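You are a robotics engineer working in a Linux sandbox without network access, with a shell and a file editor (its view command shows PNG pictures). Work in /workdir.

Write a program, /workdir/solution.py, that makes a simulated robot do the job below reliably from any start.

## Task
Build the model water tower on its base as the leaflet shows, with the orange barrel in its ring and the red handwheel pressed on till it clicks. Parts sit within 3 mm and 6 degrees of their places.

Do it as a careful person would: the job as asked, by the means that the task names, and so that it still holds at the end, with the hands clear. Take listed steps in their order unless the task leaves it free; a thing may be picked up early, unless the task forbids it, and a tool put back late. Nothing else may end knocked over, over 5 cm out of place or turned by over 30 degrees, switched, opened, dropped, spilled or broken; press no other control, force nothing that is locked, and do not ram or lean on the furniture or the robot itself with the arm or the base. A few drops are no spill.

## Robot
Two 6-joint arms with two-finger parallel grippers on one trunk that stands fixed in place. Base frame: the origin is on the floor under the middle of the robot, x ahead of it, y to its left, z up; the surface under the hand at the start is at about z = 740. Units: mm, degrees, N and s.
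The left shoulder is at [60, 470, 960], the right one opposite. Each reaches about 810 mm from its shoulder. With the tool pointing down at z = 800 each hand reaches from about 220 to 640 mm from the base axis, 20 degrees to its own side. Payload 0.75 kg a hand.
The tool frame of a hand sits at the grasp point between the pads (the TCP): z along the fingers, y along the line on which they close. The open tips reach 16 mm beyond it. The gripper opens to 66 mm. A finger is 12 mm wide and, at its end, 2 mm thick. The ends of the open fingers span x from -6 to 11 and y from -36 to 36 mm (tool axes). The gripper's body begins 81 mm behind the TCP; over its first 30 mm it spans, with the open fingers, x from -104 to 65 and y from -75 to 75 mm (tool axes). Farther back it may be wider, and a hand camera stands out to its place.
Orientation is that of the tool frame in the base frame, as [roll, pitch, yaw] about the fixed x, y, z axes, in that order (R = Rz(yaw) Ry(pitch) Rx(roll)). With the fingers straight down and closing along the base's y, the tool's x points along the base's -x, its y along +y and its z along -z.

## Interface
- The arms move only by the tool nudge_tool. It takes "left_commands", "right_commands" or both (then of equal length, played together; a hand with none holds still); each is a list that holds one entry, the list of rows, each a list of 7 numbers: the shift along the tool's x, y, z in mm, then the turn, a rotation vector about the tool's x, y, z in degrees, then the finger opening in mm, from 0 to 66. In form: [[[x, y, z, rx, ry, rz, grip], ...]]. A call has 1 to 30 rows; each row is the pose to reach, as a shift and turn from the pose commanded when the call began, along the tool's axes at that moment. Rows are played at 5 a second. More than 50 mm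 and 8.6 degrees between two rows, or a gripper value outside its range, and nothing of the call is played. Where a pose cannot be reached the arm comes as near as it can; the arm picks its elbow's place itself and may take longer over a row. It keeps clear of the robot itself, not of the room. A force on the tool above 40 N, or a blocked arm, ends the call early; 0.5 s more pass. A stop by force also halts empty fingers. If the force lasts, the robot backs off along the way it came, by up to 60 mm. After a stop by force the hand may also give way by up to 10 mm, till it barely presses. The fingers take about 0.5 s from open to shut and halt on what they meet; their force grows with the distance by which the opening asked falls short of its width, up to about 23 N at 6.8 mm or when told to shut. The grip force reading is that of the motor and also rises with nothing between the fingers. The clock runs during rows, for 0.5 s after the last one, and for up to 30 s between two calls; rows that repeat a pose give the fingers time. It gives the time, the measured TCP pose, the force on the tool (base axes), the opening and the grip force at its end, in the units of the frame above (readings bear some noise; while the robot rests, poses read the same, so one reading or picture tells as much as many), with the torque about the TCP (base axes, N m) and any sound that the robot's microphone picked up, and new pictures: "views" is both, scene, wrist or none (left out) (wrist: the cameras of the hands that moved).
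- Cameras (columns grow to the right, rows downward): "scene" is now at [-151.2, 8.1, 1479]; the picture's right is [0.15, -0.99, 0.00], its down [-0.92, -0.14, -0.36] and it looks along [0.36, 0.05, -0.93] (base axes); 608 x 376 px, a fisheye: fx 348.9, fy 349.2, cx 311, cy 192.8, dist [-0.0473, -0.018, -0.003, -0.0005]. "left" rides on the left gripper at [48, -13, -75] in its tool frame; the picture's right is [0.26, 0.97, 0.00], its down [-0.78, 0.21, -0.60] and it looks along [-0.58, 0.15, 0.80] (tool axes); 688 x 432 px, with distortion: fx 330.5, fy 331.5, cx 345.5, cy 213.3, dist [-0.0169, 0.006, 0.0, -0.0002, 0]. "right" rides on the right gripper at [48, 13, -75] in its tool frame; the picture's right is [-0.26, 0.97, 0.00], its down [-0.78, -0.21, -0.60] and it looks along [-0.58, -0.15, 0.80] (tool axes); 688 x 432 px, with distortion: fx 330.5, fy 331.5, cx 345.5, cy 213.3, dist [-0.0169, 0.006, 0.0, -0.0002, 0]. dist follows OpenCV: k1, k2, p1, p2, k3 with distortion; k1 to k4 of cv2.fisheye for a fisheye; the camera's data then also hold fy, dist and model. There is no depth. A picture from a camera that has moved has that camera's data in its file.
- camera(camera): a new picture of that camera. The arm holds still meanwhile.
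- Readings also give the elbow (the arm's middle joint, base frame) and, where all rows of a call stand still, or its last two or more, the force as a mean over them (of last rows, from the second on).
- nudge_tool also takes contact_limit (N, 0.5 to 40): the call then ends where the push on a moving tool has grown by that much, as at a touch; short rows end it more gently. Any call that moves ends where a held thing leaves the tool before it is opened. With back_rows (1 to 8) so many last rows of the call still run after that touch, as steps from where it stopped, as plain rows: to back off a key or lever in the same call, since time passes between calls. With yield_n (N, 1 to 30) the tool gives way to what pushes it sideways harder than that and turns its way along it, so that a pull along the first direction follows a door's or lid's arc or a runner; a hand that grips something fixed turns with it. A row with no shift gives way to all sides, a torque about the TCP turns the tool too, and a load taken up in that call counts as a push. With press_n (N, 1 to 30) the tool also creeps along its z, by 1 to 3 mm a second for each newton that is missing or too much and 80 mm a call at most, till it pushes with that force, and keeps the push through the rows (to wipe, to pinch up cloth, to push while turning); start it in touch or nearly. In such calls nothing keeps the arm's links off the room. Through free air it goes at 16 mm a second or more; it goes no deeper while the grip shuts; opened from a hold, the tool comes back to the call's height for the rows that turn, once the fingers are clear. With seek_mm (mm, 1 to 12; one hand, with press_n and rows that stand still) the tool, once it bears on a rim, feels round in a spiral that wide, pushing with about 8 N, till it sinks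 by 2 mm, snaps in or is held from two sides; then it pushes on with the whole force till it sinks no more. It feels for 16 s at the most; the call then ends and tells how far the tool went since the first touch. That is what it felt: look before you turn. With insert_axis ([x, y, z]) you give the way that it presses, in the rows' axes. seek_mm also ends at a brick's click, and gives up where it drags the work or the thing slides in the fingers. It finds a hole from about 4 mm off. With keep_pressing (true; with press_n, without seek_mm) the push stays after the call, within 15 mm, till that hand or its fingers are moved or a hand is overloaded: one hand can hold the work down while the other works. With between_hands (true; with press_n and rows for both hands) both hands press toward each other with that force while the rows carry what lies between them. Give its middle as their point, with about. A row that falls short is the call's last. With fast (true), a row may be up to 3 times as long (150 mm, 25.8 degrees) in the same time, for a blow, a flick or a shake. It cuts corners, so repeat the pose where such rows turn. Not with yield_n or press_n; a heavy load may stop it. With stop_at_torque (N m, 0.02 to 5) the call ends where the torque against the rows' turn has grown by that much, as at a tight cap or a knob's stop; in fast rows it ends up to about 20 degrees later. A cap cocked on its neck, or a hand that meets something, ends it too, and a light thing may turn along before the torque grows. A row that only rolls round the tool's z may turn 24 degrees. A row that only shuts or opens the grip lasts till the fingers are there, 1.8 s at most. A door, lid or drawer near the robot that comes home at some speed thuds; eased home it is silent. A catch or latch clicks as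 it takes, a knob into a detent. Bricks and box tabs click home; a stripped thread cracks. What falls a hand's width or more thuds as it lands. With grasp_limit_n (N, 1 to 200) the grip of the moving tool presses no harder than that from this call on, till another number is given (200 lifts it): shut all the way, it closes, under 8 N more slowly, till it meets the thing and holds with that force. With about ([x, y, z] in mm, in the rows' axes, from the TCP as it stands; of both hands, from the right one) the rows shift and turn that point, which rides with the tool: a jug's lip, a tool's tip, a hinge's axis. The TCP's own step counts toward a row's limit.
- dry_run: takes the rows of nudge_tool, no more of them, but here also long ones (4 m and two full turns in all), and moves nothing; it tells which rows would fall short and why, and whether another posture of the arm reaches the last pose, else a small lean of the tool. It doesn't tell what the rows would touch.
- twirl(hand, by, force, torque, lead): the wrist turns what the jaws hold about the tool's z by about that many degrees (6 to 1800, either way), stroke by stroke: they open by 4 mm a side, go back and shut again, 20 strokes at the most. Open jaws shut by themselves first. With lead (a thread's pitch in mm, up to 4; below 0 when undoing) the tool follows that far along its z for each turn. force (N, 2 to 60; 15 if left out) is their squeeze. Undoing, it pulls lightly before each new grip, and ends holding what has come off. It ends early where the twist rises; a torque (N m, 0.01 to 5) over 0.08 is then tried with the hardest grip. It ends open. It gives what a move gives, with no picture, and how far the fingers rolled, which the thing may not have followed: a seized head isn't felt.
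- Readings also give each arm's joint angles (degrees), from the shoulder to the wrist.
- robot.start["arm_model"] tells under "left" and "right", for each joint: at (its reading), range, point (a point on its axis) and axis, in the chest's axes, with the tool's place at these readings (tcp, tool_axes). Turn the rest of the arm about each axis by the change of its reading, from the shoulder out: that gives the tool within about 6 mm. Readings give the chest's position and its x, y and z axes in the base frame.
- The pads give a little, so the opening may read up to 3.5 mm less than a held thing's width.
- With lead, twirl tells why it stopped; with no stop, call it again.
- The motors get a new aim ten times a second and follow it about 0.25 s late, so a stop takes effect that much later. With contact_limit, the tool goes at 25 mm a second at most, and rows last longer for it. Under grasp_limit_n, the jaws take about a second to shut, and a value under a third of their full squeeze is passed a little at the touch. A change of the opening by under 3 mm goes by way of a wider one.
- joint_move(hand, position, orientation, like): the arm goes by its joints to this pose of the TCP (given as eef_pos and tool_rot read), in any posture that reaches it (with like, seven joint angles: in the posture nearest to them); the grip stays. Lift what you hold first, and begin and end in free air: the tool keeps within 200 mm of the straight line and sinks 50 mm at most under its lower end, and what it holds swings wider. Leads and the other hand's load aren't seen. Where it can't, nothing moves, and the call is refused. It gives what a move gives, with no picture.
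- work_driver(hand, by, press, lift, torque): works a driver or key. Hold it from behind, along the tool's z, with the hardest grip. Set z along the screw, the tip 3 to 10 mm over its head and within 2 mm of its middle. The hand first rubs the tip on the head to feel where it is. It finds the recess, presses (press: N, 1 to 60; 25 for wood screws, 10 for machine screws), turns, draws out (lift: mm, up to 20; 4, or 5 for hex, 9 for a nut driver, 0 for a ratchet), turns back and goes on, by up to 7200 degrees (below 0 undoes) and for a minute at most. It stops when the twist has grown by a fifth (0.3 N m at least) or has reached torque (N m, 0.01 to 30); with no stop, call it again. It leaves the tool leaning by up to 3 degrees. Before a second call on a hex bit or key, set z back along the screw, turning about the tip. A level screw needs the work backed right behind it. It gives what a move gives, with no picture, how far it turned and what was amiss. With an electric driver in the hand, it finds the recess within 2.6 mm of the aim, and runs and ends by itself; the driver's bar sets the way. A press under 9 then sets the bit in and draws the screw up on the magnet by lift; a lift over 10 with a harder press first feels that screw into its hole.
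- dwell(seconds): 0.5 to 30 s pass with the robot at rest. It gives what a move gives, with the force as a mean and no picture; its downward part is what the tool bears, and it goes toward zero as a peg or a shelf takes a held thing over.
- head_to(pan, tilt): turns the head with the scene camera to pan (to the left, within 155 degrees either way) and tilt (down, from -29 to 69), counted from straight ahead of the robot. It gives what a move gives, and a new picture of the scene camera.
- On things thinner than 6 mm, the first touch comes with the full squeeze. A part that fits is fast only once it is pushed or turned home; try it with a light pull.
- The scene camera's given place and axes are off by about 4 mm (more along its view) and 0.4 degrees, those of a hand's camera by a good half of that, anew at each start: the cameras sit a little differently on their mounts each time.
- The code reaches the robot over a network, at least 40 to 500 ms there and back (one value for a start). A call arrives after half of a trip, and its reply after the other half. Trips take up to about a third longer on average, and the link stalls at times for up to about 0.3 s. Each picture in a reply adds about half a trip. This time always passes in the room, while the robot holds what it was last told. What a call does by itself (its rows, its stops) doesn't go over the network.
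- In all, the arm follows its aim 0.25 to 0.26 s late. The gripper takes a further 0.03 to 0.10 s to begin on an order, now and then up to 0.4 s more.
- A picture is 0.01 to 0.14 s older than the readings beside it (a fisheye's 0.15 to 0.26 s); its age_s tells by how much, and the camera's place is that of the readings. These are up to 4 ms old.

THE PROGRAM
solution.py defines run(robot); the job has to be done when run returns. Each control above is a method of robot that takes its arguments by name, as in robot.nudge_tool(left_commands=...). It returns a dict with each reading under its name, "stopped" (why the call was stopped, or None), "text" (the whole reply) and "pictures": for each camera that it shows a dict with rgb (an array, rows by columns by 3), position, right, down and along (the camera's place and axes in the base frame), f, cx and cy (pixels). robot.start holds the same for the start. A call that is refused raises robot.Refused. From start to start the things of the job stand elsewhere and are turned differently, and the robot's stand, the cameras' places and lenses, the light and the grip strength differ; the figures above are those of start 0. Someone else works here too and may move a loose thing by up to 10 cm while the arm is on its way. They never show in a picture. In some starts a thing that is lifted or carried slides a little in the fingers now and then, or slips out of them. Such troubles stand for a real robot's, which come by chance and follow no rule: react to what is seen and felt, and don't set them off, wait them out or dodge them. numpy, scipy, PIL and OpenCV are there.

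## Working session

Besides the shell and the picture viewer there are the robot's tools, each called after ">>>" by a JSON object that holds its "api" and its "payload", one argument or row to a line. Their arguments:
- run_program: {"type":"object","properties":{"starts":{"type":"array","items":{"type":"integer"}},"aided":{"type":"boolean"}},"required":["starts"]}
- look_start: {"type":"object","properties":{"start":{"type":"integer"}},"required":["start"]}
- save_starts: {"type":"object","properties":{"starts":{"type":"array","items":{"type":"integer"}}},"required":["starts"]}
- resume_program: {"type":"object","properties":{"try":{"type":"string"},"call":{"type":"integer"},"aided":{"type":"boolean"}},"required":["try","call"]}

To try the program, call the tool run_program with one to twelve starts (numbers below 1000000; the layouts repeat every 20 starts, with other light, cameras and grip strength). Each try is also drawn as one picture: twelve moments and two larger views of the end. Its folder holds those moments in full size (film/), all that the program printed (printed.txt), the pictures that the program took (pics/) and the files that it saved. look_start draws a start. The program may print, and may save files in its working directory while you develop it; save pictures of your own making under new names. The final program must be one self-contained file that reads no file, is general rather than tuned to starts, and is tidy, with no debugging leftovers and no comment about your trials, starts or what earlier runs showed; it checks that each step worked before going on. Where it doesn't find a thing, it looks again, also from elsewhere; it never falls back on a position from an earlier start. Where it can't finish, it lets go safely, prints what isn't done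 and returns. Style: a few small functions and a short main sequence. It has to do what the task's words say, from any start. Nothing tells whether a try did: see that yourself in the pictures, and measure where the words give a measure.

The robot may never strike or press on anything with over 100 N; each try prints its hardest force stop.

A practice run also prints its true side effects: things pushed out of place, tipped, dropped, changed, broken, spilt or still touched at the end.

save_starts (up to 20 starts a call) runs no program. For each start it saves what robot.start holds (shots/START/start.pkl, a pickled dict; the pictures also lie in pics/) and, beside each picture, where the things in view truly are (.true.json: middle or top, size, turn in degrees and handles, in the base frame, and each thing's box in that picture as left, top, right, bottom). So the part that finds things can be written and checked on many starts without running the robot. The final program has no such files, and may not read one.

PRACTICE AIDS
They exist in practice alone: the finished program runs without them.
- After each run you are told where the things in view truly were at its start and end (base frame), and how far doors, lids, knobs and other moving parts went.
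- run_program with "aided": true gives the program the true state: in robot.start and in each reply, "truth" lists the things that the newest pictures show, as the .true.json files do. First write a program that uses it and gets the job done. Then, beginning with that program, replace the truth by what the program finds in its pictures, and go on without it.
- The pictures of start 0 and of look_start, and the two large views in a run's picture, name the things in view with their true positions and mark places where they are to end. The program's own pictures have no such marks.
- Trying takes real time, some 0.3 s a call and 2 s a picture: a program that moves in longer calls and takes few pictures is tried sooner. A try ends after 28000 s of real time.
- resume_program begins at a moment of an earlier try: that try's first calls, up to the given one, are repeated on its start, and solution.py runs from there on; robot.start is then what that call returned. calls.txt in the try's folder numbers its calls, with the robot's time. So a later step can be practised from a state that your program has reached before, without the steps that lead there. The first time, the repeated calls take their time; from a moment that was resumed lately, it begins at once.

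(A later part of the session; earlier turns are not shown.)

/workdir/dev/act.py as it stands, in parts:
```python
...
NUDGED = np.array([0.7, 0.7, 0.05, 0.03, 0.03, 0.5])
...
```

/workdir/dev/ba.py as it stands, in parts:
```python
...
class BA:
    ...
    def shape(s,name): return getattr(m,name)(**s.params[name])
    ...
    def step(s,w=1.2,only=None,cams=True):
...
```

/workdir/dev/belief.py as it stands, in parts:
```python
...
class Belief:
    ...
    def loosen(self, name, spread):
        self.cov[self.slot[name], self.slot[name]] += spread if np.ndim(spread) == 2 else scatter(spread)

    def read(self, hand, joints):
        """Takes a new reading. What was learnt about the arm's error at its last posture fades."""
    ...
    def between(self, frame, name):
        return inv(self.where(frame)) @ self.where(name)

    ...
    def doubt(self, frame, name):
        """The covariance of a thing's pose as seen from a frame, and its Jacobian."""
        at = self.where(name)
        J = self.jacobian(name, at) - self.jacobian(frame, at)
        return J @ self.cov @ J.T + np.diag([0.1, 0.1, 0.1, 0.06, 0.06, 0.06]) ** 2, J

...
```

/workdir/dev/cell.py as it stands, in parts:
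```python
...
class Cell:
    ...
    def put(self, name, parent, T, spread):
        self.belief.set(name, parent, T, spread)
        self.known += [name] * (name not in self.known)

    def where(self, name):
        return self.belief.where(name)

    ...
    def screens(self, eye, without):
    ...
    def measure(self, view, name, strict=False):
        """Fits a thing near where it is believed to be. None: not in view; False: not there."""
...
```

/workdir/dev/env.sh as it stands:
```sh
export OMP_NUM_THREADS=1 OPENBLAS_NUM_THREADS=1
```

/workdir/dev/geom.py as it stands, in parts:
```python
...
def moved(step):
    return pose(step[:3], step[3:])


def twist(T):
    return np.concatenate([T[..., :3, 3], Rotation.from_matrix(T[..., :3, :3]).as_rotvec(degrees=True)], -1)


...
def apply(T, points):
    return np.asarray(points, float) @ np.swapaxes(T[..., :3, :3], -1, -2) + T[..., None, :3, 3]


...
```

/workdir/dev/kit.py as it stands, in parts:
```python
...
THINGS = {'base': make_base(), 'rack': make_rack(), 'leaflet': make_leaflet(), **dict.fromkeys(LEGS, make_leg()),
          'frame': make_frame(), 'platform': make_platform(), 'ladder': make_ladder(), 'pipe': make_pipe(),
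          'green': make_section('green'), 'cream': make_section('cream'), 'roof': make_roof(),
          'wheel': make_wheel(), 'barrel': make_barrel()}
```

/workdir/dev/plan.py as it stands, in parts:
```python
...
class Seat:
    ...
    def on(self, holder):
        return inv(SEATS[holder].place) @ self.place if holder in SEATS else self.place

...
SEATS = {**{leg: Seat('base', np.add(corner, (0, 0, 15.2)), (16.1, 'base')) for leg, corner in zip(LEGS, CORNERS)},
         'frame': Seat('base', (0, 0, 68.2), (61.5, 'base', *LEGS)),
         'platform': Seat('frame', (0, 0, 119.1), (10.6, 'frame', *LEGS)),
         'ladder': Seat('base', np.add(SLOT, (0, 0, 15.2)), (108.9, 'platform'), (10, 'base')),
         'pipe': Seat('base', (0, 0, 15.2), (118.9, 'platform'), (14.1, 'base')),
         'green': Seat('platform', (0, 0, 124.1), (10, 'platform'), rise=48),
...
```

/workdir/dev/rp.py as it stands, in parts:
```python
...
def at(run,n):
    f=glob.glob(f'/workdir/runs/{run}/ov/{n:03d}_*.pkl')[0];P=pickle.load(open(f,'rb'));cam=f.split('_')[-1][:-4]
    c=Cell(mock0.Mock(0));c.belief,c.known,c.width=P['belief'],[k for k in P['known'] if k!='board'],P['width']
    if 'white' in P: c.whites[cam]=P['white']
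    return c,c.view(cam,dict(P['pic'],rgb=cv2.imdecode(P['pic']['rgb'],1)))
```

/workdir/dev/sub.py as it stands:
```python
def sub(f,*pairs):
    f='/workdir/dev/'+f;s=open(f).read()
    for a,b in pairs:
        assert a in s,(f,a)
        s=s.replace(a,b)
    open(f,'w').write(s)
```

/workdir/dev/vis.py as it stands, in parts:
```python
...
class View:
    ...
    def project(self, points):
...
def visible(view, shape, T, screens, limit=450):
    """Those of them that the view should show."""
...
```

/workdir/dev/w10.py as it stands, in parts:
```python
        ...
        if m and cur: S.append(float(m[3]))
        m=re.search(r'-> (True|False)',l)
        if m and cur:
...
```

View /workdir/dev/v/a.png

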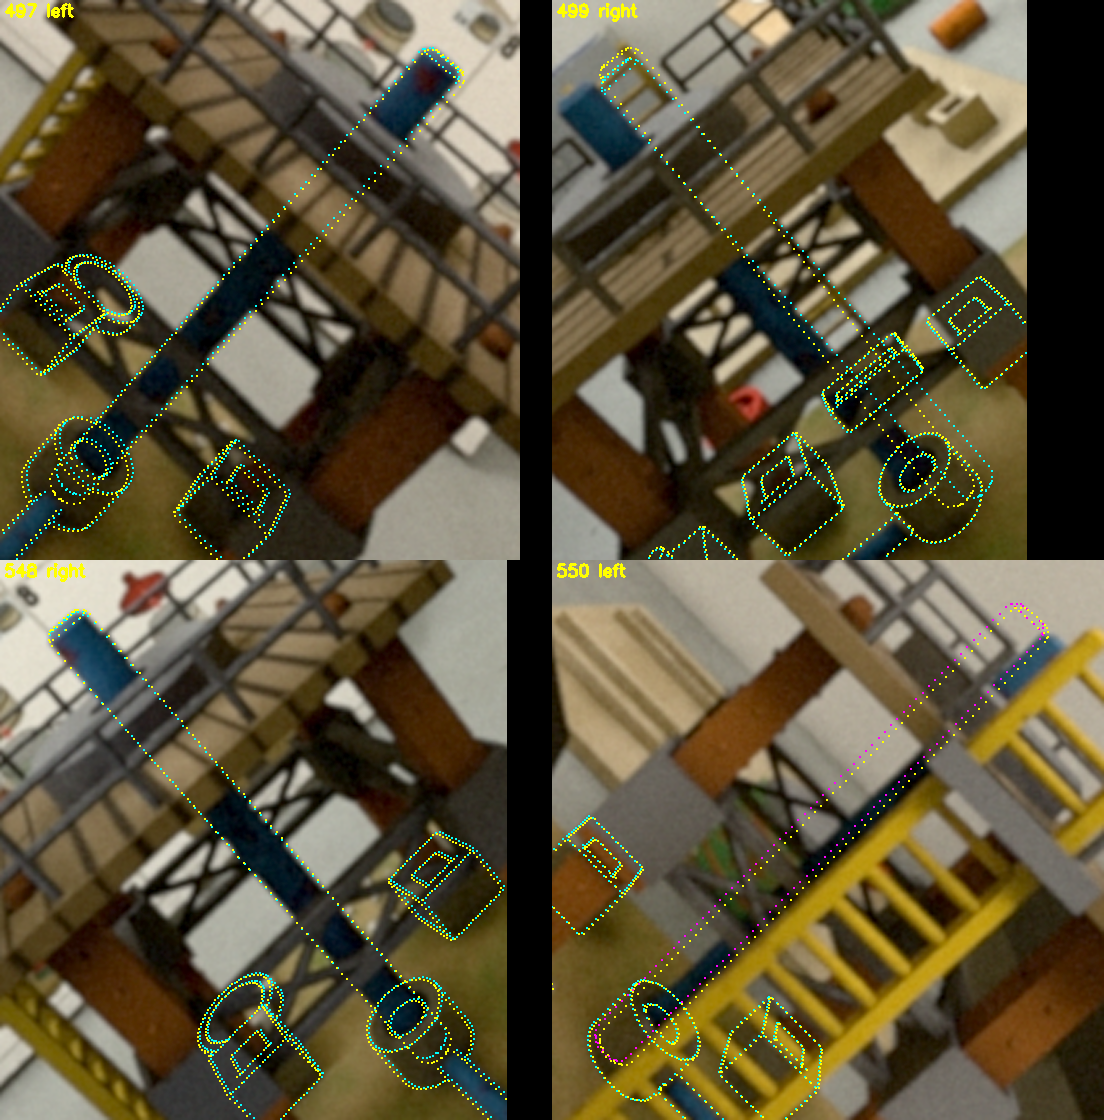

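```bash
cd /workdir/dev; sed -n '/^def facing_edges/,$p' vis.py; cat belief.py
```

```text
def facing_edges(shape, T):
    """Indices of the edge points of a shape at T (camera frame) that face the camera."""
    faces = (np.einsum('nkj,nj->nk', shape.normals, inv(T)[:3, 3] - shape.points) > 0).sum(1)
    return np.flatnonzero(np.select([shape.kind == SMOOTH, shape.kind == GROOVE], [faces == 1, faces == 2], faces > 0))


def visible(view, shape, T, screens, limit=450):
    """Those of them that the view should show."""
    eye, index = inv(T)[:3, 3], facing_edges(shape, T)
    index = thinned(index[view.inside(view.project(apply(T, shape.points[index])))], 3 * limit)
    for i, hull in enumerate(shape.hulls):
        index = index[(shape.owner[index] == i) | ~hull.hides(eye, shape.points[index], -0.25)]
    return thinned(index[unscreened(apply(T, shape.points[index]), screens)], limit)


def visible_patches(view, shape, T, screens):
    points = apply(T, shape.patches + 0.3 * shape.facing)
    facing = (shape.facing @ T[:3, :3].T * unit(points)).sum(1) < -0.25
    index = np.flatnonzero(facing & view.inside(view.project(points)))
    return index[unscreened(points[index], [(shape.hulls, T, 0), *screens])]


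def outline(view, shape, index, T):
    """Pixels and normals of edge points, their motion with the pose, and which side should be brighter."""
    local = shape.points[index]
    points = apply(T, local)
    pixels = view.project(points)
    motion = np.stack([view.project(points + 0.1 * axis) - pixels for axis in T[:3, :3].T], -1) * 10
    normal = unit(np.einsum('nij,nj->ni', motion, shape.along[index]))[:, ::-1] * [1, -1]
    shift = np.einsum('ni,nij->nj', normal, motion)
    faces = shape.normals[index]
    facing = np.einsum('nkj,nj->nk', faces, unit(inv(T)[:3, 3] - local))
    swap = faces[:, 0, 2] > faces[:, 1, 2]
    upper, lower = np.where(swap[:, None, None], faces, faces[:, ::-1]).transpose(1, 0, 2)
    onto_upper = upper * (upper * lower).sum(1, keepdims=True) - lower
    known = (upper[:, 2] - lower[:, 2] > 0.25) & ((facing.min(1) > 0.1) & (shape.kind[index] == RIDGE)
                                                  | (shape.kind[index] == MOUTH))
    brighter = np.sign((shift * onto_upper).sum(1)) * known
    return pixels, normal, np.c_[shift, np.radians(np.cross(local, shift))], brighter


def edge_peaks(view, pixels, normal, brighter, reach):
    """Offsets along the normals of the picture's edges, and how clear each is."""
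    offsets = np.arange(-reach - 1, reach + 2.0)
    at = pixels[:, None] + offsets[:, None] * normal[:, None]
    clear, contrast, signed = view.strength(*(lookup(s, at) for s in view.slopes),
                                            normal[:, 0, None, None], normal[:, 1, None, None])
    before, here, after = contrast[:, :-2], contrast[:, 1:-1], contrast[:, 2:]
    peak = (here > before) & (here >= after)
    fine = np.where(peak, (after - before) / (4 * here - 2 * before - 2 * after + 1e-9), 0)
    clear = np.where(signed * brighter[:, None] < 0, 0.15 * clear, clear)
    return offsets[1:-1] + fine, clear[:, 1:-1] * peak


def refine(view, shape, index, prior, stiffness, T, widths=(2.5, 1.6, 1.1, 0.8)):
    """Pulls the edges of a shape onto the picture's. Gives the pose, its information and the match."""
    weight = shape.weight[index]
    worth = min(1.0, 40 / weight.sum()) / 0.4 ** 2
    for width in widths:
        pixels, normal, jacobian, brighter = outline(view, shape, index, T)
        offsets, clear = edge_peaks(view, pixels, normal, brighter, int(2.5 * width + 1))
        away, step = twist(inv(prior) @ T), np.zeros(6)
        for _ in range(3):
            pull = clear * np.exp(-0.5 * ((offsets - (jacobian @ step)[:, None]) / width) ** 2)
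            match = pull.max(1)
            pull = pull ** 2 * (weight / ((pull ** 2).sum(1) + 0.08))[:, None] * worth / max(1, width) ** 2
            information = jacobian.T @ (jacobian * pull.sum(1)[:, None])
            step = np.linalg.solve(information + stiffness, jacobian.T @ (pull * offsets).sum(1) - stiffness @ away)
        T = T @ moved(step)
    return T, information, match @ weight / weight.sum()


def guesses(view, shape, index, T, spread):
    """Poses within the spread round T that put the outline on many edges, each with its score."""
    index = thinned(index, 160)
    local, root = shape.points[index], np.linalg.cholesky(spread)
    pixels = view.project(apply(T, local))
    motion = np.stack([view.project(apply(T @ moved(0.05 * step), local)) - pixels for step in root.T], -1) * 20
    shift = motion.mean(0)
    cloud = shift @ shift.T + 1e-3 * np.eye(2)
    reach = 2 * np.minimum(1.6 * np.sqrt(np.diag(cloud)), 35).round().astype(int)
    grid = np.stack(np.meshgrid(*(np.arange(-r, r + 1, 2) for r in reach)), -1)
    unlikely = np.einsum('...i,ij,...j', grid, inv(cloud), grid)
    others = np.linalg.svd(shift)[2][2:].T
    _, sizes, modes = np.linalg.svd((motion @ others).reshape(-1, 4) / np.sqrt(len(index)), full_matrices=False)
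    warps = np.array(list(product(*(np.arange(-n, n + 1) * 3 / size for size in sizes for n in [min(int(0.8 * size + 0.3), 4)]))))
    warps = warps[np.argsort(norm(warps, axis=1))[:60]]
    if len(warps) == 1 and reach.max() < 3:
        return []
    found = []
    for warp in warps:
        step = others @ modes.T @ warp
        pixels, normal, _, _ = outline(view, shape, index, T @ moved(root @ step))
        score = view.edge_score(pixels, normal, reach) * np.exp(-0.015 * (unlikely + warp @ warp)).astype(np.float32)
        tops = score == cv2.dilate(score, np.ones((3, 3)))
        found += [(value, T @ moved(root @ (step + shift.T @ inv(cloud) @ at)))
                  for value, at in sorted(zip(score[tops], grid[tops]), key=lambda top: -top[0])[:3]]
    return found


def fit(view, shape, prior, spread, screens=(), starts=(np.eye(4),), count=5):
    """The best pose of a shape near a prior one (camera frame): pose, information, match, points used."""
    stiffness, trials, found = inv(spread), [], []
    for start in starts:
        index = visible(view, shape, prior @ start, screens)
        if len(index) >= 20:
            trials += [(score, T, index) for score, T in [(1, prior @ start)] + guesses(view, shape, index, prior @ start, spread)]
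    for _, T, index in sorted(trials, key=lambda trial: -trial[0])[:count + len(starts)]:
        T, _, match = refine(view, shape, index, prior, stiffness, T, (2.5, 1.6, 1.1))
        away = twist(inv(prior) @ T)
        found.append((match - 0.003 * away @ stiffness @ away, T))
    if found:
        T = max(found, key=lambda f: f[0])[1]
        index = visible(view, shape, T, screens)
        if len(index) >= 20:
            return *refine(view, shape, index, prior, stiffness, T, (2.0, 1.3, 0.9, 0.8)), len(index)
    return prior, np.zeros((6, 6)), 0.0, 0
from arm import *


# ---------------------------------------------------------------- what is known, and how well

JITTER = np.array([0.25, 0.25, 0.25, 0.08, 0.08, 0.05])


def adjoint(T):
    """Maps a small step of the frame T to the same motion of the frame in which T is given."""
    A = np.kron(np.eye(2), T[:3, :3])
    A[:3, 3:] = np.radians(np.cross(T[:3, 3], T[:3, :3].T).T)
    return A


def scatter(deviations, frame=np.eye(4)):
    """The covariance of a thing's pose from standard deviations along the axes of a frame on it."""
    A = adjoint(frame)
    return A @ np.diag(np.square(deviations)) @ A.T


class Belief:
    """A Kalman filter over a tree of poses, and over the errors of the arms' joint readings."""

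    def __init__(self):
        self.parent, self.value, self.slot, self.joints = {}, {}, {}, {}
        self.cov = np.zeros((0, 0))
        for hand in HANDS:
            self.set(hand + ' joints', None, np.zeros(6), [0.9, 0.8, 0.8, 2.6, 2, 2.8])
            self.set(hand, None, np.eye(4), JITTER)
            self.set(hand + ' eye', hand, MOUNT[hand], [1.8, 1.8, 2.2, 0.2, 0.2, 0.2])

    def set(self, name, parent, value, spread):
        """Starts afresh with one entry; the spread is a covariance or six standard deviations."""
        if name not in self.slot:
            self.slot[name] = slice(len(self.cov), len(self.cov) + 6)
            self.cov = np.pad(self.cov, (0, 6))
        self.parent[name], self.value[name] = parent, value
        self.cov[self.slot[name]] = self.cov[:, self.slot[name]] = 0
        self.loosen(name, spread)

    def loosen(self, name, spread):
        self.cov[self.slot[name], self.slot[name]] += spread if np.ndim(spread) == 2 else scatter(spread)

    def read(self, hand, joints):
        """Takes a new reading. What was learnt about the arm's error at its last posture fades."""
        travel = norm(joints - self.joints.get(hand, joints))
        self.joints[hand] = joints
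        if travel > 0.02:
            keep = 0.9 * np.exp(-travel / 15)
            self.value[hand] = moved(keep * twist(self.value[hand]))
            self.cov[self.slot[hand]] *= keep
            self.cov[:, self.slot[hand]] *= keep
            self.loosen(hand, JITTER * np.sqrt(1 - keep ** 2))
            self.loosen(hand + ' joints', np.array([1, 1, 1, 2, 2, 2]) * 0.001 * np.sqrt(travel))

    def posture(self, hand):
        return self.joints[hand] + self.value[hand + ' joints']

    def where(self, name):
        if name in HANDS:
            return forward(name, self.posture(name)) @ self.value[name]
        return np.eye(4) if name is None else self.where(self.parent[name]) @ self.value[name]

    def between(self, frame, name):
        return inv(self.where(frame)) @ self.where(name)

    def jacobian(self, name, frame):
        """How each entry moves the named thing, as a step of the given frame."""
        J, back = np.zeros((6, len(self.cov))), inv(frame)
        while name is not None:
            J[:, self.slot[name]] = adjoint(back @ self.where(name))
            if name in HANDS:
                frames = joint_frames(name, self.posture(name))
                J[:, self.slot[name + ' joints']] = np.transpose([adjoint(back @ F)[:, 3 + axis]
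                                                                  for F, (axis, _) in zip(frames, LINKS)])
            name = self.parent[name]
        return J

    def doubt(self, frame, name):
        """The covariance of a thing's pose as seen from a frame, and its Jacobian."""
        at = self.where(name)
        J = self.jacobian(name, at) - self.jacobian(frame, at)
        return J @ self.cov @ J.T + np.diag([0.1, 0.1, 0.1, 0.06, 0.06, 0.06]) ** 2, J

    def update(self, frame, name, T, information):
        """Takes in a fit that began from the belief and ended at T."""
        spread, J = self.doubt(frame, name)
        gain = self.cov @ J.T @ inv(spread)
        step = gain @ twist(inv(self.between(frame, name)) @ T)
        self.cov -= gain @ (spread - inv(inv(spread) + information)) @ gain.T
        self.cov = (self.cov + self.cov.T) / 2
        for key, value in self.value.items():
            part = step[self.slot[key]]
            self.value[key] = value + part if value.ndim == 1 else value @ moved(part)

    def turn_frame(self, name, symmetry):
        """Describes a thing by another of its like frames."""
        A, slot = adjoint(inv(symmetry)), self.slot[name]
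        self.value[name] = self.value[name] @ symmetry
        self.cov[slot] = A @ self.cov[slot]
        self.cov[:, slot] = self.cov[:, slot] @ A.T
```

```bash
cd /workdir/dev; . ./env.sh; mkdir -p old5; cp geom.py arm.py belief.py kit.py vis.py cell.py find.py plan.py act.py old5/
cat > w12.py <<'E'
# single-view errors of the is_seated fits, against the seat
from rp import *
import re,vis,cell as C,collections
def items(runs):
    for run in runs:
        L=open(f'/workdir/runs/{run}/log.txt').read().splitlines()
        for i,l in enumerate(L):
            m=re.search(r'seated (.*?) (True|False) \[(.*)\]',l)
            if m and (m[2]=='True' or m[1]=='pipe'):
                tags=[]
                for k in L[i-1:max(0,i-25):-1]:
                    s=re.search(r'see (\d+)_(\w+) '+m[1]+' (True|False)',k)
                    if s and len(k)-len(k.lstrip())>=0 and len(tags)<2 and 'let_go' not in k: tags.append(int(s[1]))
                    if 'let_go' in k: break
                if len(tags)==2: yield run,m[1],tags[::-1]
R=collections.defaultdict(list)
runs=[d.split('/')[-1] for d in sorted(glob.glob('/workdir/runs/023_*')) if '.' not in d]
for run,name,tags in items(runs):
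    if len(sys.argv)>1 and name[:3] not in sys.argv[1:]: continue
    for n in tags:
        c,v=at(run,n);seat,thing=SEATS[name],THINGS[name]
        if c.belief.parent[name]!=seat.holder: continue
        c.belief.loosen('base',NUDGED);c.measure(v,'base')
        if seat.holder!='base': c.measure(v,seat.holder)
        c.put(name,seat.holder,seat.on(seat.holder),[2,2,3,1.5,1.5,0.1 if thing.round else 2.5])
        r=c.measure(v,name);e=twist(inv(seat.where(c))@c.where(name));S=c.belief.doubt('base',name)[0]+np.diag([.3,.3,.2,.3,.3,.5])**2
        R[name[:3]].append(np.r_[e,e@inv(S)@e,r is True])
for k,a in R.items():
    a=np.array(a);print(k,len(a),'ok',int(a[:,7].sum()),'rms',np.sqrt((a[:,:6]**2).mean(0)),'max xy',norm(a[:,:2],axis=1).max().round(1),'chi',np.percentile(a[:,6],[50,90,100]))
E
time python w12.py
```

```text
leg 64 ok 64 rms [0.74 0.74 1.31 0.6  0.53 0.99] max xy 3.2 chi [ 5.41 14.86 36.63]
fra 16 ok 16 rms [0.52 0.51 0.31 0.18 0.13 0.11] max xy 1.5 chi [3.5  6.49 9.97]
pla 14 ok 14 rms [0.42 0.24 0.33 0.33 0.37 0.37] max xy 0.8 chi [4.04 6.2  7.38]
lad 14 ok 13 rms [0.34 0.39 0.45 0.47 0.18 1.56] max xy 0.8 chi [ 4.14 14.7  20.67]
pip 24 ok 24 rms [1.92 1.38 0.76 0.99 1.42 0.  ] max xy 4.5 chi [ 8.64 30.76 46.63]
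gre 14 ok 14 rms [0.57 0.52 0.56 0.38 0.34 0.  ] max xy 1.1 chi [ 7.04 11.95 13.17]
cre 14 ok 14 rms [0.47 0.54 0.67 0.2  0.37 0.  ] max xy 1.3 chi [4.67 8.28 8.91]
roo 14 ok 14 rms [0.69 1.03 0.39 0.33 0.27 0.  ] max xy 1.7 chi [ 7.33  9.12 19.34]
whe 12 ok 12 rms [0.54 0.58 1.27 0.27 0.25 0.  ] max xy 1.6 chi [11.24 14.06 17.65]
bar 12 ok 12 rms [0.63 1.08 0.67 1.4  1.12 0.  ] max xy 2.6 chi [17.37 21.85 24.64]
real	0m39.944s
user	0m41.236s
sys	0m0.757s
```

```bash
cd /workdir/dev; . ./env.sh; grep -n "outline(" *.py | grep -v "^old" | head; cat > e9.py <<'E'
from sub import sub
sub('vis.py',
('''    """Pixels and normals of edge points, their motion with the pose, and which side should be brighter."""''',
 '''    """Pixels and normals of edge points, how they move, and which side should be brighter.

    They move with the pose, and as blur makes the thing look fatter, all over or toward one end."""'''),
('''    return pixels, normal, np.c_[shift, np.radians(np.cross(local, shift))], brighter
''','''    outward = np.sign((shift * faces.sum(1)).sum(1)) * (facing.prod(1) < 0)
    height = (local[:, 2] - local[:, 2].mean()) / (local[:, 2].std() + 5)
    return pixels, normal, np.c_[shift, np.radians(np.cross(local, shift)), outward, outward * height], brighter
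'''),
('''    weight = shape.weight[index]
    worth''','''    weight, stiffness = shape.weight[index], block_diag(stiffness, np.diag(1 / np.square(BLUR)))
    worth'''),
('''away, step = twist(inv(prior) @ T), np.zeros(6)''','''away, step = np.r_[twist(inv(prior) @ T), 0, 0], np.zeros(8)'''),
('''        T = T @ moved(step)
    return T, information, match @ weight / weight.sum()''','''        T = T @ moved(step[:6])
    blurred = information[:6, 6:] @ inv((information + stiffness)[6:, 6:]) @ information[6:, :6]
    return T, information[:6, :6] - blurred, match @ weight / weight.sum()'''))
E
python e9.py; sed -n 1,14p vis.py; sed -n 1,16p geom.py
```

```text
ba.py:34:            px,nn,J,br=outline(v,S[mod],idx,T);off,cl=edge_peaks(v,px,nn,br,int(2.5*w+2));pull=cl*np.exp(-.5*(off/w)**2);wt=S[mod].weight[idx]
ba7.py:20:                px,n,J,br=outline(e['view'],L,idx,T);off,cl=edge_peaks(e['view'],px,n,br*0,3);ms.append((cl*np.exp(-.5*off**2)).max(1).mean())
d1.py:9:    e=v.edge_score(*outline(v,sh,thinned(idx,120),seen)[:2],(TILE,TILE))
find.py:63:    score = paint * view.edge_score(*outline(view, shape, thinned(index, 120), seen)[:2], (TILE, TILE))
solution_v1.py:759:def outline(view, shape, index, T):
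solution_v1.py:796:        pixels, normal, jacobian, brighter = outline(view, shape, index, T)
solution_v1.py:829:        pixels, normal, _, _ = outline(view, shape, index, T @ moved(root @ step))
solution_v1.py:1249:    score = paint * view.edge_score(*outline(view, shape, thinned(index, 120), seen)[:2], (TILE, TILE))
tools.py:40:            px,n,J,br=outline(v,S,i,o[1]);w=1.6 if rd<rounds-3 else 1.0
vis.py:175:def outline(view, shape, index, T):
from geom import *


# ---------------------------------------------------------------- pictures

BORDER = 72
# The logarithms of red / green, blue / green and brightness, against the table's:
# a paint's pale end, its deep end, and its scatter in hue and in brightness.
PAINTS = {'table': ((0, 0, 0.1), (0.02, -0.04, -0.25), 0.035, 0.15),
          'wood': ((0.11, -0.16, 0.15), (0.2, -0.45, -0.3), 0.04, 0.2),
          'paper': ((0.02, 0, 0.35), (0.06, -0.1, 0.1), 0.05, 0.15),
          'ground': ((0.1, -0.27, -0.25), (0.2, -0.65, -0.65), 0.07, 0.2),
          'stone': ((0.04, -0.06, -0.1), (0.2, -0.55, -1.3), 0.05, 0.3),
          'steel': ((0.02, 0.04, -0.25), (0.1, -0.12, -1.3), 0.06, 0.25),
import re
from collections import namedtuple
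from contextlib import suppress
from copy import copy
from functools import lru_cache
from itertools import product, repeat

import cv2
import numpy as np
from numpy.linalg import inv, norm
from scipy.spatial import ConvexHull
from scipy.spatial.transform import Rotation


# ---------------------------------------------------------------- poses (4 x 4; mm, degrees)
```

```bash
cd /workdir/dev; . ./env.sh; python - <<'E'
from sub import sub
sub('vis.py',('BORDER = 72\n','BORDER = 72\nBLUR = (0.3, 0.2)\n'))
sub('geom.py',('from scipy.spatial import ConvexHull\n','from scipy.linalg import block_diag\nfrom scipy.spatial import ConvexHull\n'))
E
python w12.py
```

```text
leg 64 ok 64 rms [0.42 0.59 0.56 0.54 0.44 0.93] max xy 3.6 chi [ 2.14  6.1  21.97]
fra 16 ok 16 rms [0.48 0.49 0.33 0.17 0.13 0.11] max xy 1.2 chi [3.58 6.27 7.94]
pla 14 ok 14 rms [0.44 0.24 0.28 0.4  0.42 0.36] max xy 0.8 chi [ 4.77  6.9  13.61]
lad 14 ok 14 rms [2.97 1.61 0.4  0.7  1.6  1.85] max xy 12.2 chi [   6.06   19.05 1302.34]
pip 24 ok 24 rms [0.46 0.44 0.36 0.61 0.53 0.  ] max xy 1.2 chi [2.15 4.41 9.2 ]
gre 14 ok 14 rms [0.7  0.58 0.73 0.27 0.27 0.  ] max xy 1.4 chi [ 7.18 10.61 11.71]
cre 14 ok 14 rms [0.48 0.53 0.7  0.2  0.39 0.  ] max xy 1.3 chi [3.7  6.92 8.21]
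roo 14 ok 14 rms [0.6  0.99 0.5  0.64 0.53 0.  ] max xy 1.6 chi [10.69 18.96 24.18]
whe 12 ok 12 rms [0.5  0.81 0.96 0.3  0.3  0.  ] max xy 1.9 chi [ 7.59 10.48 10.72]
bar 12 ok 12 rms [0.74 0.51 0.78 1.43 1.09 0.  ] max xy 1.5 chi [15.55 18.9  22.09]
```

```bash
cd /workdir/dev; . ./env.sh; python - <<'E'
s=open('w12.py').read()
s=s.replace("        R[name[:3]].append","""        if norm(e[:2])>2.2:
            print(run,name,n,e,r);T=c.belief.between(v.eye,name);im=np.clip(255*(v.rgb[...,::-1]/255.)**.7,0,255).astype(np.uint8).copy()
            for TT,col in((T,(0,255,255)),(inv(c.where(v.eye))@seat.where(c),(255,255,0))):
                for x,y in v.project(apply(TT,thing.shape.points[visible(v,thing.shape,TT,c.screens(v.eye,[name]))])).round().astype(int): im[y,x]=col
            IM.append(im[::-1,::-1])
        R[name[:3]].append""").replace("R=collections","IM=[];R=collections")+"if IM: cv2.imwrite('v/a.png',cv2.resize(np.vstack(IM[:3]),None,fx=1.3,fy=1.3))\n"
open('w12.py','w').write(s)
E
python w12.py leg lad
```

```text
023_start48 leg 1 144 [ 0.16  3.59  1.12  0.52 -0.01  0.56] True
023_start48 ladder 413 [-2.55 -0.15  0.13  0.12 -0.1   0.67] True
023_start50 ladder 415 [10.72  5.83  0.07  2.06 -5.97  2.84] True
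leg 64 ok 64 rms [0.42 0.59 0.56 0.54 0.44 0.93] max xy 3.6 chi [ 2.14  6.1  21.97]
lad 14 ok 14 rms [2.97 1.61 0.4  0.7  1.6  1.85] max xy 12.2 chi [   6.06   19.05 1302.34]
```

View /workdir/dev/v/a.png

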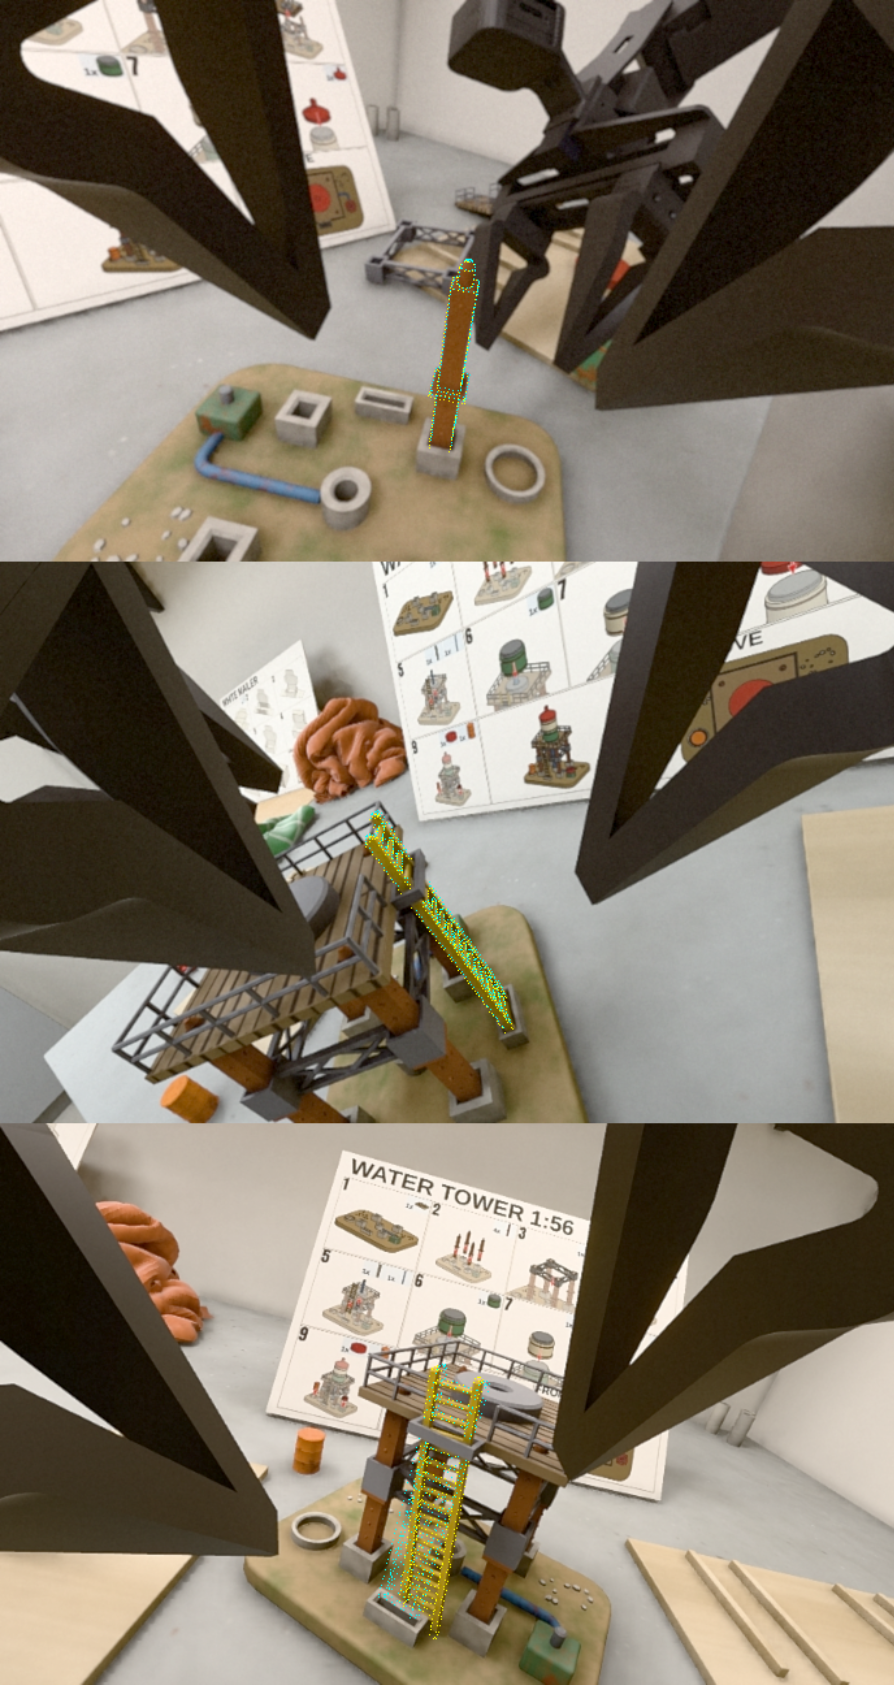

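```bash
cd /workdir/runs; ls 023_start50 | grep -v ck_; awk '/install ladder/{p=1} /install pipe/{p=0} p' 023_start50/log.txt | grep -vE "travel|relax|restart" | cut -c1-170 | sed -n '18,100p'
```

```text
calls.txt
film
film.png
joints.pkl
log.txt
ov
pics
printed.txt
solution.py
 773.4 #379      see 379_left ladder True m0.59 n321 d[ 1.   0.   0.5 -0.1 -0.5 -0.3] sd[2.8 5.8 1.  2.5 1.2 1.2] 
 773.4 #379      see 379_left rack True m0.60 n450 d[-1.   0.8 -0.2  0.   0.1 -0.2] sd[0.8 0.8 0.3 0.1 0.1 0.5] 
 773.4 #379    insert left ladder
 773.4 #379     carry left ladder
 777.1 #380     watch left ladder 108.9
 782.4 #381     pass_gate left ladder [108.9 platform] 19
 782.4 #383      see 382_right platform True m0.53 n450 d[-0.1  0.9 -0.  -0.1 -0.6 -0.2] sd[1.  1.  0.5 0.7 0.7 0.9] 
 782.4 #383      see 383_left platform True m0.52 n450 d[-0.4 -0.1 -0.1 -0.1  0.2 -0. ] sd[0.6 0.6 0.5 0.2 0.2 0.2] 
 782.4 #383      see 382_right ladder True m0.65 n450 d[-1.3 -1.3 -0.1 -0.3  0.5 -0.6] sd[2.6 4.  1.1 1.8 1.1 0.9] 
 782.4 #383      see 383_left ladder True m0.53 n364 d[ 0.1  0.8  0.2  0.1 -0.1  0.7] sd[0.3 0.5 0.3 0.3 0.2 0.6] 
 784.8 #384      slide left by [  2.2   0.1 -14. ] miss [-0.3 -2.4  3.1] [ 0.  -0.3 -0.3] F[0.3 0.  2. ] w20.8
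 785.7 #385      slide left by [ 0.3  2.4 -3.1] miss [ 1.  -0.5 -2.9] [ 0.3  0.2 -0. ] F[ 3.3 -9.4  1.6] w20.8
 785.7 #387      see 386_right platform True m0.54 n450 d[-0.2 -0.3  0.4 -0.1 -0.1  0.1] sd[0.2 0.2 0.2 0.1 0.2 0.1] 
 785.7 #387      see 387_left platform True m0.51 n450 d[ 0.1  0.1  0.   0.   0.1 -0.1] sd[0.3 0.3 0.3 0.1 0.2 0.1] 
 785.7 #387      see 386_right ladder True m0.64 n450 d[-0.1 -0.6  0.1  0.   0.  -0.5] sd[1.9 4.  0.8 1.8 0.9 0.9] 
 785.7 #387      see 387_left ladder True m0.52 n367 d[ 0.1  0.7  0.1  0.  -0.1  0.8] sd[0.3 0.4 0.3 0.3 0.2 0.6] 
 787.7 #388      slide left by [-0.8  0.5  0.4] miss [ 0.4 -0.2 -0.6] [-0.   0.1  0.4] F[ 3.5 -9.3  1.4] w20.8
 787.7 #388      sink left ladder 102.9
 789.1 #389       slide left by [ -0.4   0.2 -10.9] miss [0.7 0.4 0.9] [-0.1 -0.1 -0. ] F[ 2.9 -8.7  1.5] w20.8
 789.1 #389      sink left ladder 19
 791.0 #390       slide left by [ -0.7  -0.4 -16. ] miss [0.6 0.1 4.7] [-0.2 -0.2 -0.2] F[ 0.8 -1.2  2.3] w20.8
 793.6 #391       slide left by [ -0.6  -0.1 -10. ] miss [ 1.3  2.6 -4. ] [0.5 0.1 0.1] F[-1.9  5.5 -0.7] w20.8
 795.7 #392       slide left by [ -1.3  -2.6 -16.1] miss [2.1 0.7 4. ] [-0.2 -0.2  0.1] F[ 0.5 -1.7  2.3] w20.8
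 798.4 #393       slide left by [-2.1 -0.7 -9.9] miss [ 0.4  1.2 -4.6] [0.5 0.1 0.2] F[-1.2  2.3 -0.2] w20.8
 800.6 #394       slide left by [ -0.4  -1.2 -16. ] miss [ 1.2 -0.4  3.2] [-0.1 -0.3  0.3] F[ 0.8 -1.1  2.3] w20.8
 802.3 #395       slide left by [ -1.2   0.4 -15.9] miss [ 0.6 -0.1  3.2] [-0.1 -0.4 -0.2] F[ 1.  -1.8  1.9] w20.8
 803.4 #396       slide left by [-0.6  0.1 -7.3] miss [ 1.1 -0.2  3.7] [-0.2 -0.2 -0.2] F[ 0.6 -1.   1.5] w20.8
 805.3 #397       slide left by [-1.1  0.2 -6.7] miss [ 0.3  1.  -1.9] [ 0.2  0.2 -0.2] F[-0.2  0.3  1.2] w20.8
 805.3 #397     watch left ladder 10
 810.6 #398     pass_gate left ladder [10 base] 2
 810.6 #400      see 399_right base True m0.60 n261 d[-1.8 -4.2  1.5 -0.3  0.2  0.2] sd[0.8 1.1 0.8 0.2 0.2 0.4] 
 810.6 #400      see 400_left base True m0.64 n76 d[0.3 0.7 0.3 0.3 0.  0.1] sd[0.6 0.6 0.4 0.2 0.1 0.2] 
 810.6 #400      see 399_right ladder None m0.00 n0 d[-0.  0.  0.  0. -0.  0.] sd[2.  4.  0.9 1.8 0.9 0.9] 
 810.6 #400      see 400_left ladder True m0.41 n138 d[-4.6 -0.2  0.4  0.9  2.  -0.3] sd[1.9 4.  0.8 1.8 0.8 0.9] 
 812.5 #401      slide left by [-0.2 -2.5  4. ] miss [-0.1 -0.1 -1.5] [ 0.3 -0.3 -0.3] F[ 3.4 -7.9  0. ] w20.8
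 812.5 #403      see 402_right base True m0.57 n253 d[ 1.1  2.7 -1.1  0.1 -0.1 -0.1] sd[0.4 0.4 0.5 0.1 0.1 0.2] 
 812.5 #403      see 403_left base True m0.56 n83 d[-0.1  0.  -0.1  0.   0.   0. ] sd[0.3 0.3 0.4 0.1 0.1 0.1] 
 812.5 #403      see 402_right ladder None m0.00 n0 d[ 0. -0.  0. -0. -0. -0.] sd[2.6 4.  1.  1.8 1.1 0.9] 
 812.5 #403      see 403_left ladder True m0.45 n162 d[-4.7 -6.   1.4 -2.   1.9 -3.6] sd[2.6 4.  0.9 1.8 1.1 0.9] 
 814.5 #404      slide left by [ 1.2 -0.9 -2.5] miss [0.8 0.2 0.7] [-0.   0.4 -0.2] F[ 3.  -6.9 -0.2] w20.8
 814.5 #404      sink left ladder 4
 816.2 #405       slide left by [ -0.8  -0.2 -12.2] miss [ 1.5 -1.   3.4] [-0.3 -0.1 -0. ] F[ 0.6 -1.4  1.8] w20.8
 817.1 #406       slide left by [-1.5  1.  -3.4] miss [ 1.2 -0.8  2.7] [-0.3 -0.2  0.2] F[ 0.  -0.4  2.3] w20.8
 819.1 #407       slide left by [-1.2  0.8 -5.7] miss [ 0.3 -0.7  2.6] [-0.1 -0.5 -0.1] F[-0.5  1.2  3.7] w20.8
 819.1 #407      sink left ladder 2
 820.2 #408     slide left by [-0.3  0.7 -4.6] miss [ 0.3 -0.8  4.5] [-0.2 -0.5 -0.1] F[-0.4  0.2  5.8] w20.8
 820.2 #408     let_go left
 822.7 #410      grip left 31 -> 30.7
 824.8 #411      slide left by [-23.4  12.7  42.3] miss [ 1.  -0.8 -0.2] [-0.1 -0.3  0. ] F[ 3.8 -6.4 -0.6] w30.7
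 824.8 #412     see 412_right base True m0.61 n251 d[ 0.3  0.4  0.1  0.   0.  -0.3] sd[1.5 1.5 0.6 0.2 0.1 1. ] 
 836.2 #415   see 415_right base True m0.63 n450 d[-0.3 -0.  -0.  -0.1 -0.   0.1] sd[1.2 1.  0.6 0.2 0.2 0.6] 
 836.2 #415   see 415_right ladder False m0.33 n450 d[ 9.8  2.8 -0.9 -0.4 -5.2  3. ] sd[2.  2.  3.  1.5 1.5 2.5] 
 847.0 #418   grip left 66 -> 65.7
 847.0 #419   see 419_left base True m0.67 n450 d[-0.  -0.3  0.  -0.1 -0.1  0.1] sd[1.  1.  0.5 0.2 0.2 0.5] 
 847.0 #419   see 419_left ladder True m0.45 n450 d[ 0.3  0.6 -0.4  0.3  0.4  2.9] sd[2.  2.  3.  1.5 1.5 2.5] 
 847.0 #419   seated ladder True [ 0.3  0.6 -0.3  0.3  0.4  2.9]
 848.7 #420  CHECKPOINT ladder 420
```

```bash
cd /workdir/dev; . ./env.sh; python ov.py 023_start50 3 480 399f 400f 402f 403f 419f 415f; ls ../runs/023_start50/film | head -20
```

```text
00_0s.png
01_39s.png
02_94s.png
03_138s.png
04_199s.png
05_270s.png
06_457s.png
07_629s.png
08_777s.png
09_908s.png
10_1123s.png
11_1285s.png
```

View /workdir/dev/v/a.png

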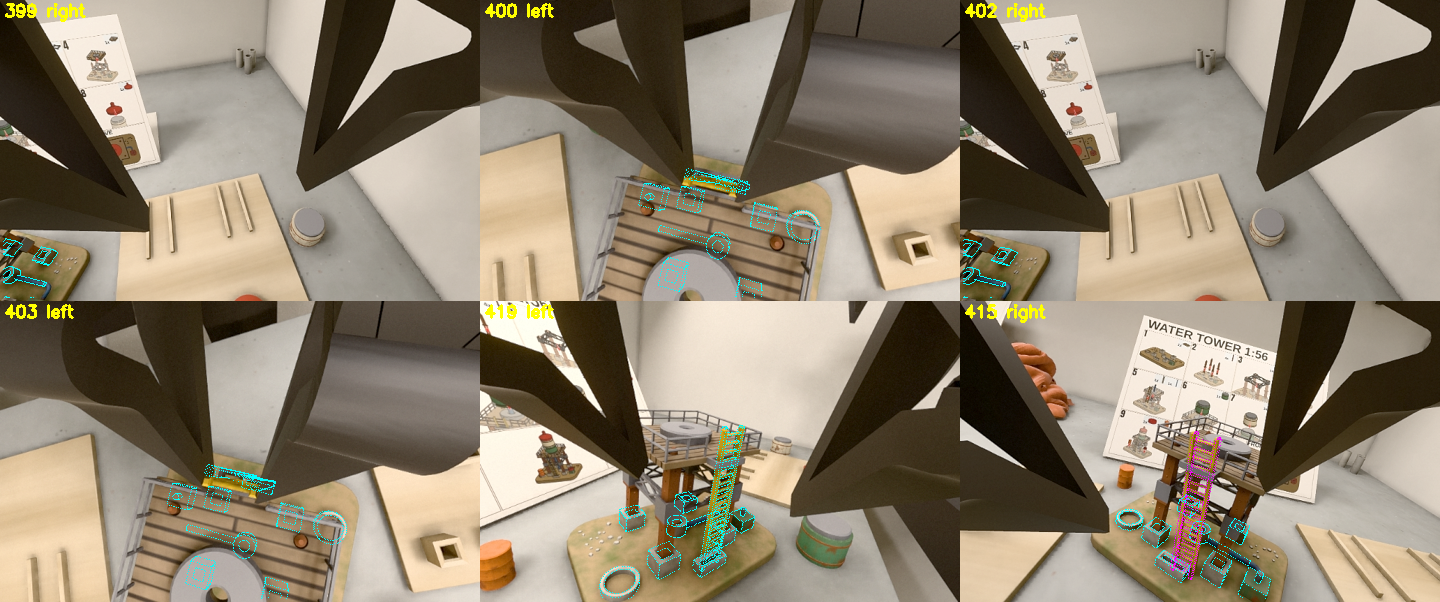

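```bash
cd /workdir/dev; . ./env.sh
grep -cE "see [0-9]+_\w+ (leg .|ladder|pipe|frame|platform|green|cream|roof|wheel|barrel) None" ../runs/023_*/log.txt;  grep -E "see [0-9]+_\w+ (leg .|ladder|pipe|frame|platform|green|cream|roof|wheel|barrel) (None|False)" ../runs/023_*/log.txt | cut -c9-90 | awk '{print $1,$2,$3,$4,$5,$6,$7,$8,$9}' | head -70
```

```text
../runs/023_start44/log.txt:22
../runs/023_start45/log.txt:21
../runs/023_start47/log.txt:22
../runs/023_start48/log.txt:20
../runs/023_start49/log.txt:28
../runs/023_start50/log.txt:27
../runs/023_start51/log.txt:4
../runs/023_start53/log.txt:19
023_start44/log.txt: 656.5 #284 see 284_right leg 1 None m0.00
023_start44/log.txt: 656.5 #284 see 284_right leg 3 None m0.00
023_start44/log.txt: 659.7 #287 see 287_right leg 1 None m0.00
023_start44/log.txt: 659.7 #287 see 287_right leg 3 None m0.00
023_start44/log.txt: 738.0 #325 see 325_right frame None m0.00 n0
023_start44/log.txt: 738.0 #325 see 325_right leg 1 None m0.00
023_start44/log.txt: 738.0 #325 see 325_right leg 2 None m0.00
023_start44/log.txt: 738.0 #325 see 325_right leg 3 None m0.00
023_start44/log.txt: 738.0 #325 see 325_right leg 4 None m0.00
023_start44/log.txt: 741.0 #328 see 328_right frame None m0.00 n0
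023_start44/log.txt: 741.0 #328 see 328_right leg 1 None m0.00
023_start44/log.txt: 741.0 #328 see 328_right leg 2 None m0.00
023_start44/log.txt: 741.0 #328 see 328_right leg 3 None m0.00
023_start44/log.txt: 741.0 #328 see 328_right leg 4 None m0.00
023_start44/log.txt: 801.3 #360 see 360_left platform None m0.00 n0
023_start44/log.txt: 804.3 #363 see 363_left platform None m0.00 n0
023_start44/log.txt:1051.7 #512 see 512_right green None m0.00 n0 d[
023_start44/log.txt:1054.9 #515 see 515_right green None m0.00 n0 d[0.
023_start44/log.txt:1113.2 #547 see 547_right cream None m0.00 n0 d[
023_start44/log.txt:1113.2 #547 see 547_right green None m0.00 n0 d[
023_start44/log.txt:1118.4 #552 see 551_left green False m0.35 n180 d[
023_start44/log.txt:1118.4 #552 see 552_right cream None m0.00 n0 d[
023_start44/log.txt:1118.4 #552 see 552_right green None m0.00 n0 d[
023_start45/log.txt: 407.1 #139 see 139_left leg 1 False m0.35
023_start45/log.txt: 734.7 #333 see 333_right leg 3 None m0.00
023_start45/log.txt: 734.7 #333 see 333_right leg 4 None m0.00
023_start45/log.txt: 737.8 #336 see 336_right leg 3 None m0.00
023_start45/log.txt: 737.8 #336 see 336_right leg 4 None m0.00
023_start45/log.txt: 801.8 #371 see 370_left leg 4 None m0.00
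023_start45/log.txt: 801.8 #371 see 371_right frame None m0.00 n0
023_start45/log.txt: 801.8 #371 see 371_right leg 1 None m0.00
023_start45/log.txt: 801.8 #371 see 371_right leg 2 None m0.00
023_start45/log.txt: 801.8 #371 see 371_right leg 3 None m0.00
023_start45/log.txt: 801.8 #371 see 371_right leg 4 None m0.00
023_start45/log.txt: 804.3 #374 see 373_left leg 4 None m0.00
023_start45/log.txt: 804.3 #374 see 374_right frame None m0.00 n0
023_start45/log.txt: 804.3 #374 see 374_right leg 1 None m0.00
023_start45/log.txt: 804.3 #374 see 374_right leg 2 None m0.00
023_start45/log.txt: 804.3 #374 see 374_right leg 3 None m0.00
023_start45/log.txt: 804.3 #374 see 374_right leg 4 None m0.00
023_start45/log.txt: 860.6 #408 see 407_right ladder False m0.36 n381
023_start45/log.txt: 952.8 #465 see 465_left platform None m0.00 n0
023_start45/log.txt: 955.8 #468 see 468_left platform None m0.00 n0
023_start45/log.txt:1123.2 #564 see 564_right green False m0.31 n120 d[
023_start45/log.txt:1123.2 #564 see 564_right cream False m0.21 n450 d[
023_start45/log.txt:1123.2 #564 see 564_right cream False m0.25 n450 d[
023_start45/log.txt:1143.6 #579 see 579_right green False m0.36 n216 d[-0.1
023_start45/log.txt:1188.7 #600 see 600_right cream None m0.00 n0 d[-0.
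023_start45/log.txt:1188.7 #600 see 600_right green None m0.00 n0 d[
023_start45/log.txt:1192.6 #604 see 604_right green None m0.00 n0 d[
023_start47/log.txt: 589.5 #297 see 297_right leg 3 None m0.00
023_start47/log.txt: 589.5 #297 see 297_right leg 4 None m0.00
023_start47/log.txt: 591.4 #300 see 300_right leg 3 None m0.00
023_start47/log.txt: 591.4 #300 see 300_right leg 4 None m0.00
023_start47/log.txt: 650.6 #334 see 333_left leg 4 None m0.00
023_start47/log.txt: 650.6 #334 see 334_right frame None m0.00 n0
023_start47/log.txt: 650.6 #334 see 334_right leg 1 None m0.00
023_start47/log.txt: 650.6 #334 see 334_right leg 2 None m0.00
023_start47/log.txt: 650.6 #334 see 334_right leg 3 None m0.00
023_start47/log.txt: 650.6 #334 see 334_right leg 4 None m0.00
023_start47/log.txt: 652.5 #337 see 336_left leg 4 None m0.00
023_start47/log.txt: 652.5 #337 see 337_right frame None m0.00 n0
023_start47/log.txt: 652.5 #337 see 337_right leg 1 None m0.00
023_start47/log.txt: 652.5 #337 see 337_right leg 2 None m0.00
023_start47/log.txt: 652.5 #337 see 337_right leg 3 None m0.00
023_start47/log.txt: 652.5 #337 see 337_right leg 4 None m0.00
023_start47/log.txt: 702.8 #373 see 373_left ladder False m0.33 n450
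023_start47/log.txt: 702.8 #373 see 373_left ladder False m0.35 n450
023_start47/log.txt: 729.3 #389 see 389_left ladder False m0.33 n186
023_start47/log.txt: 729.3 #389 see 389_left ladder False m0.33 n186
```

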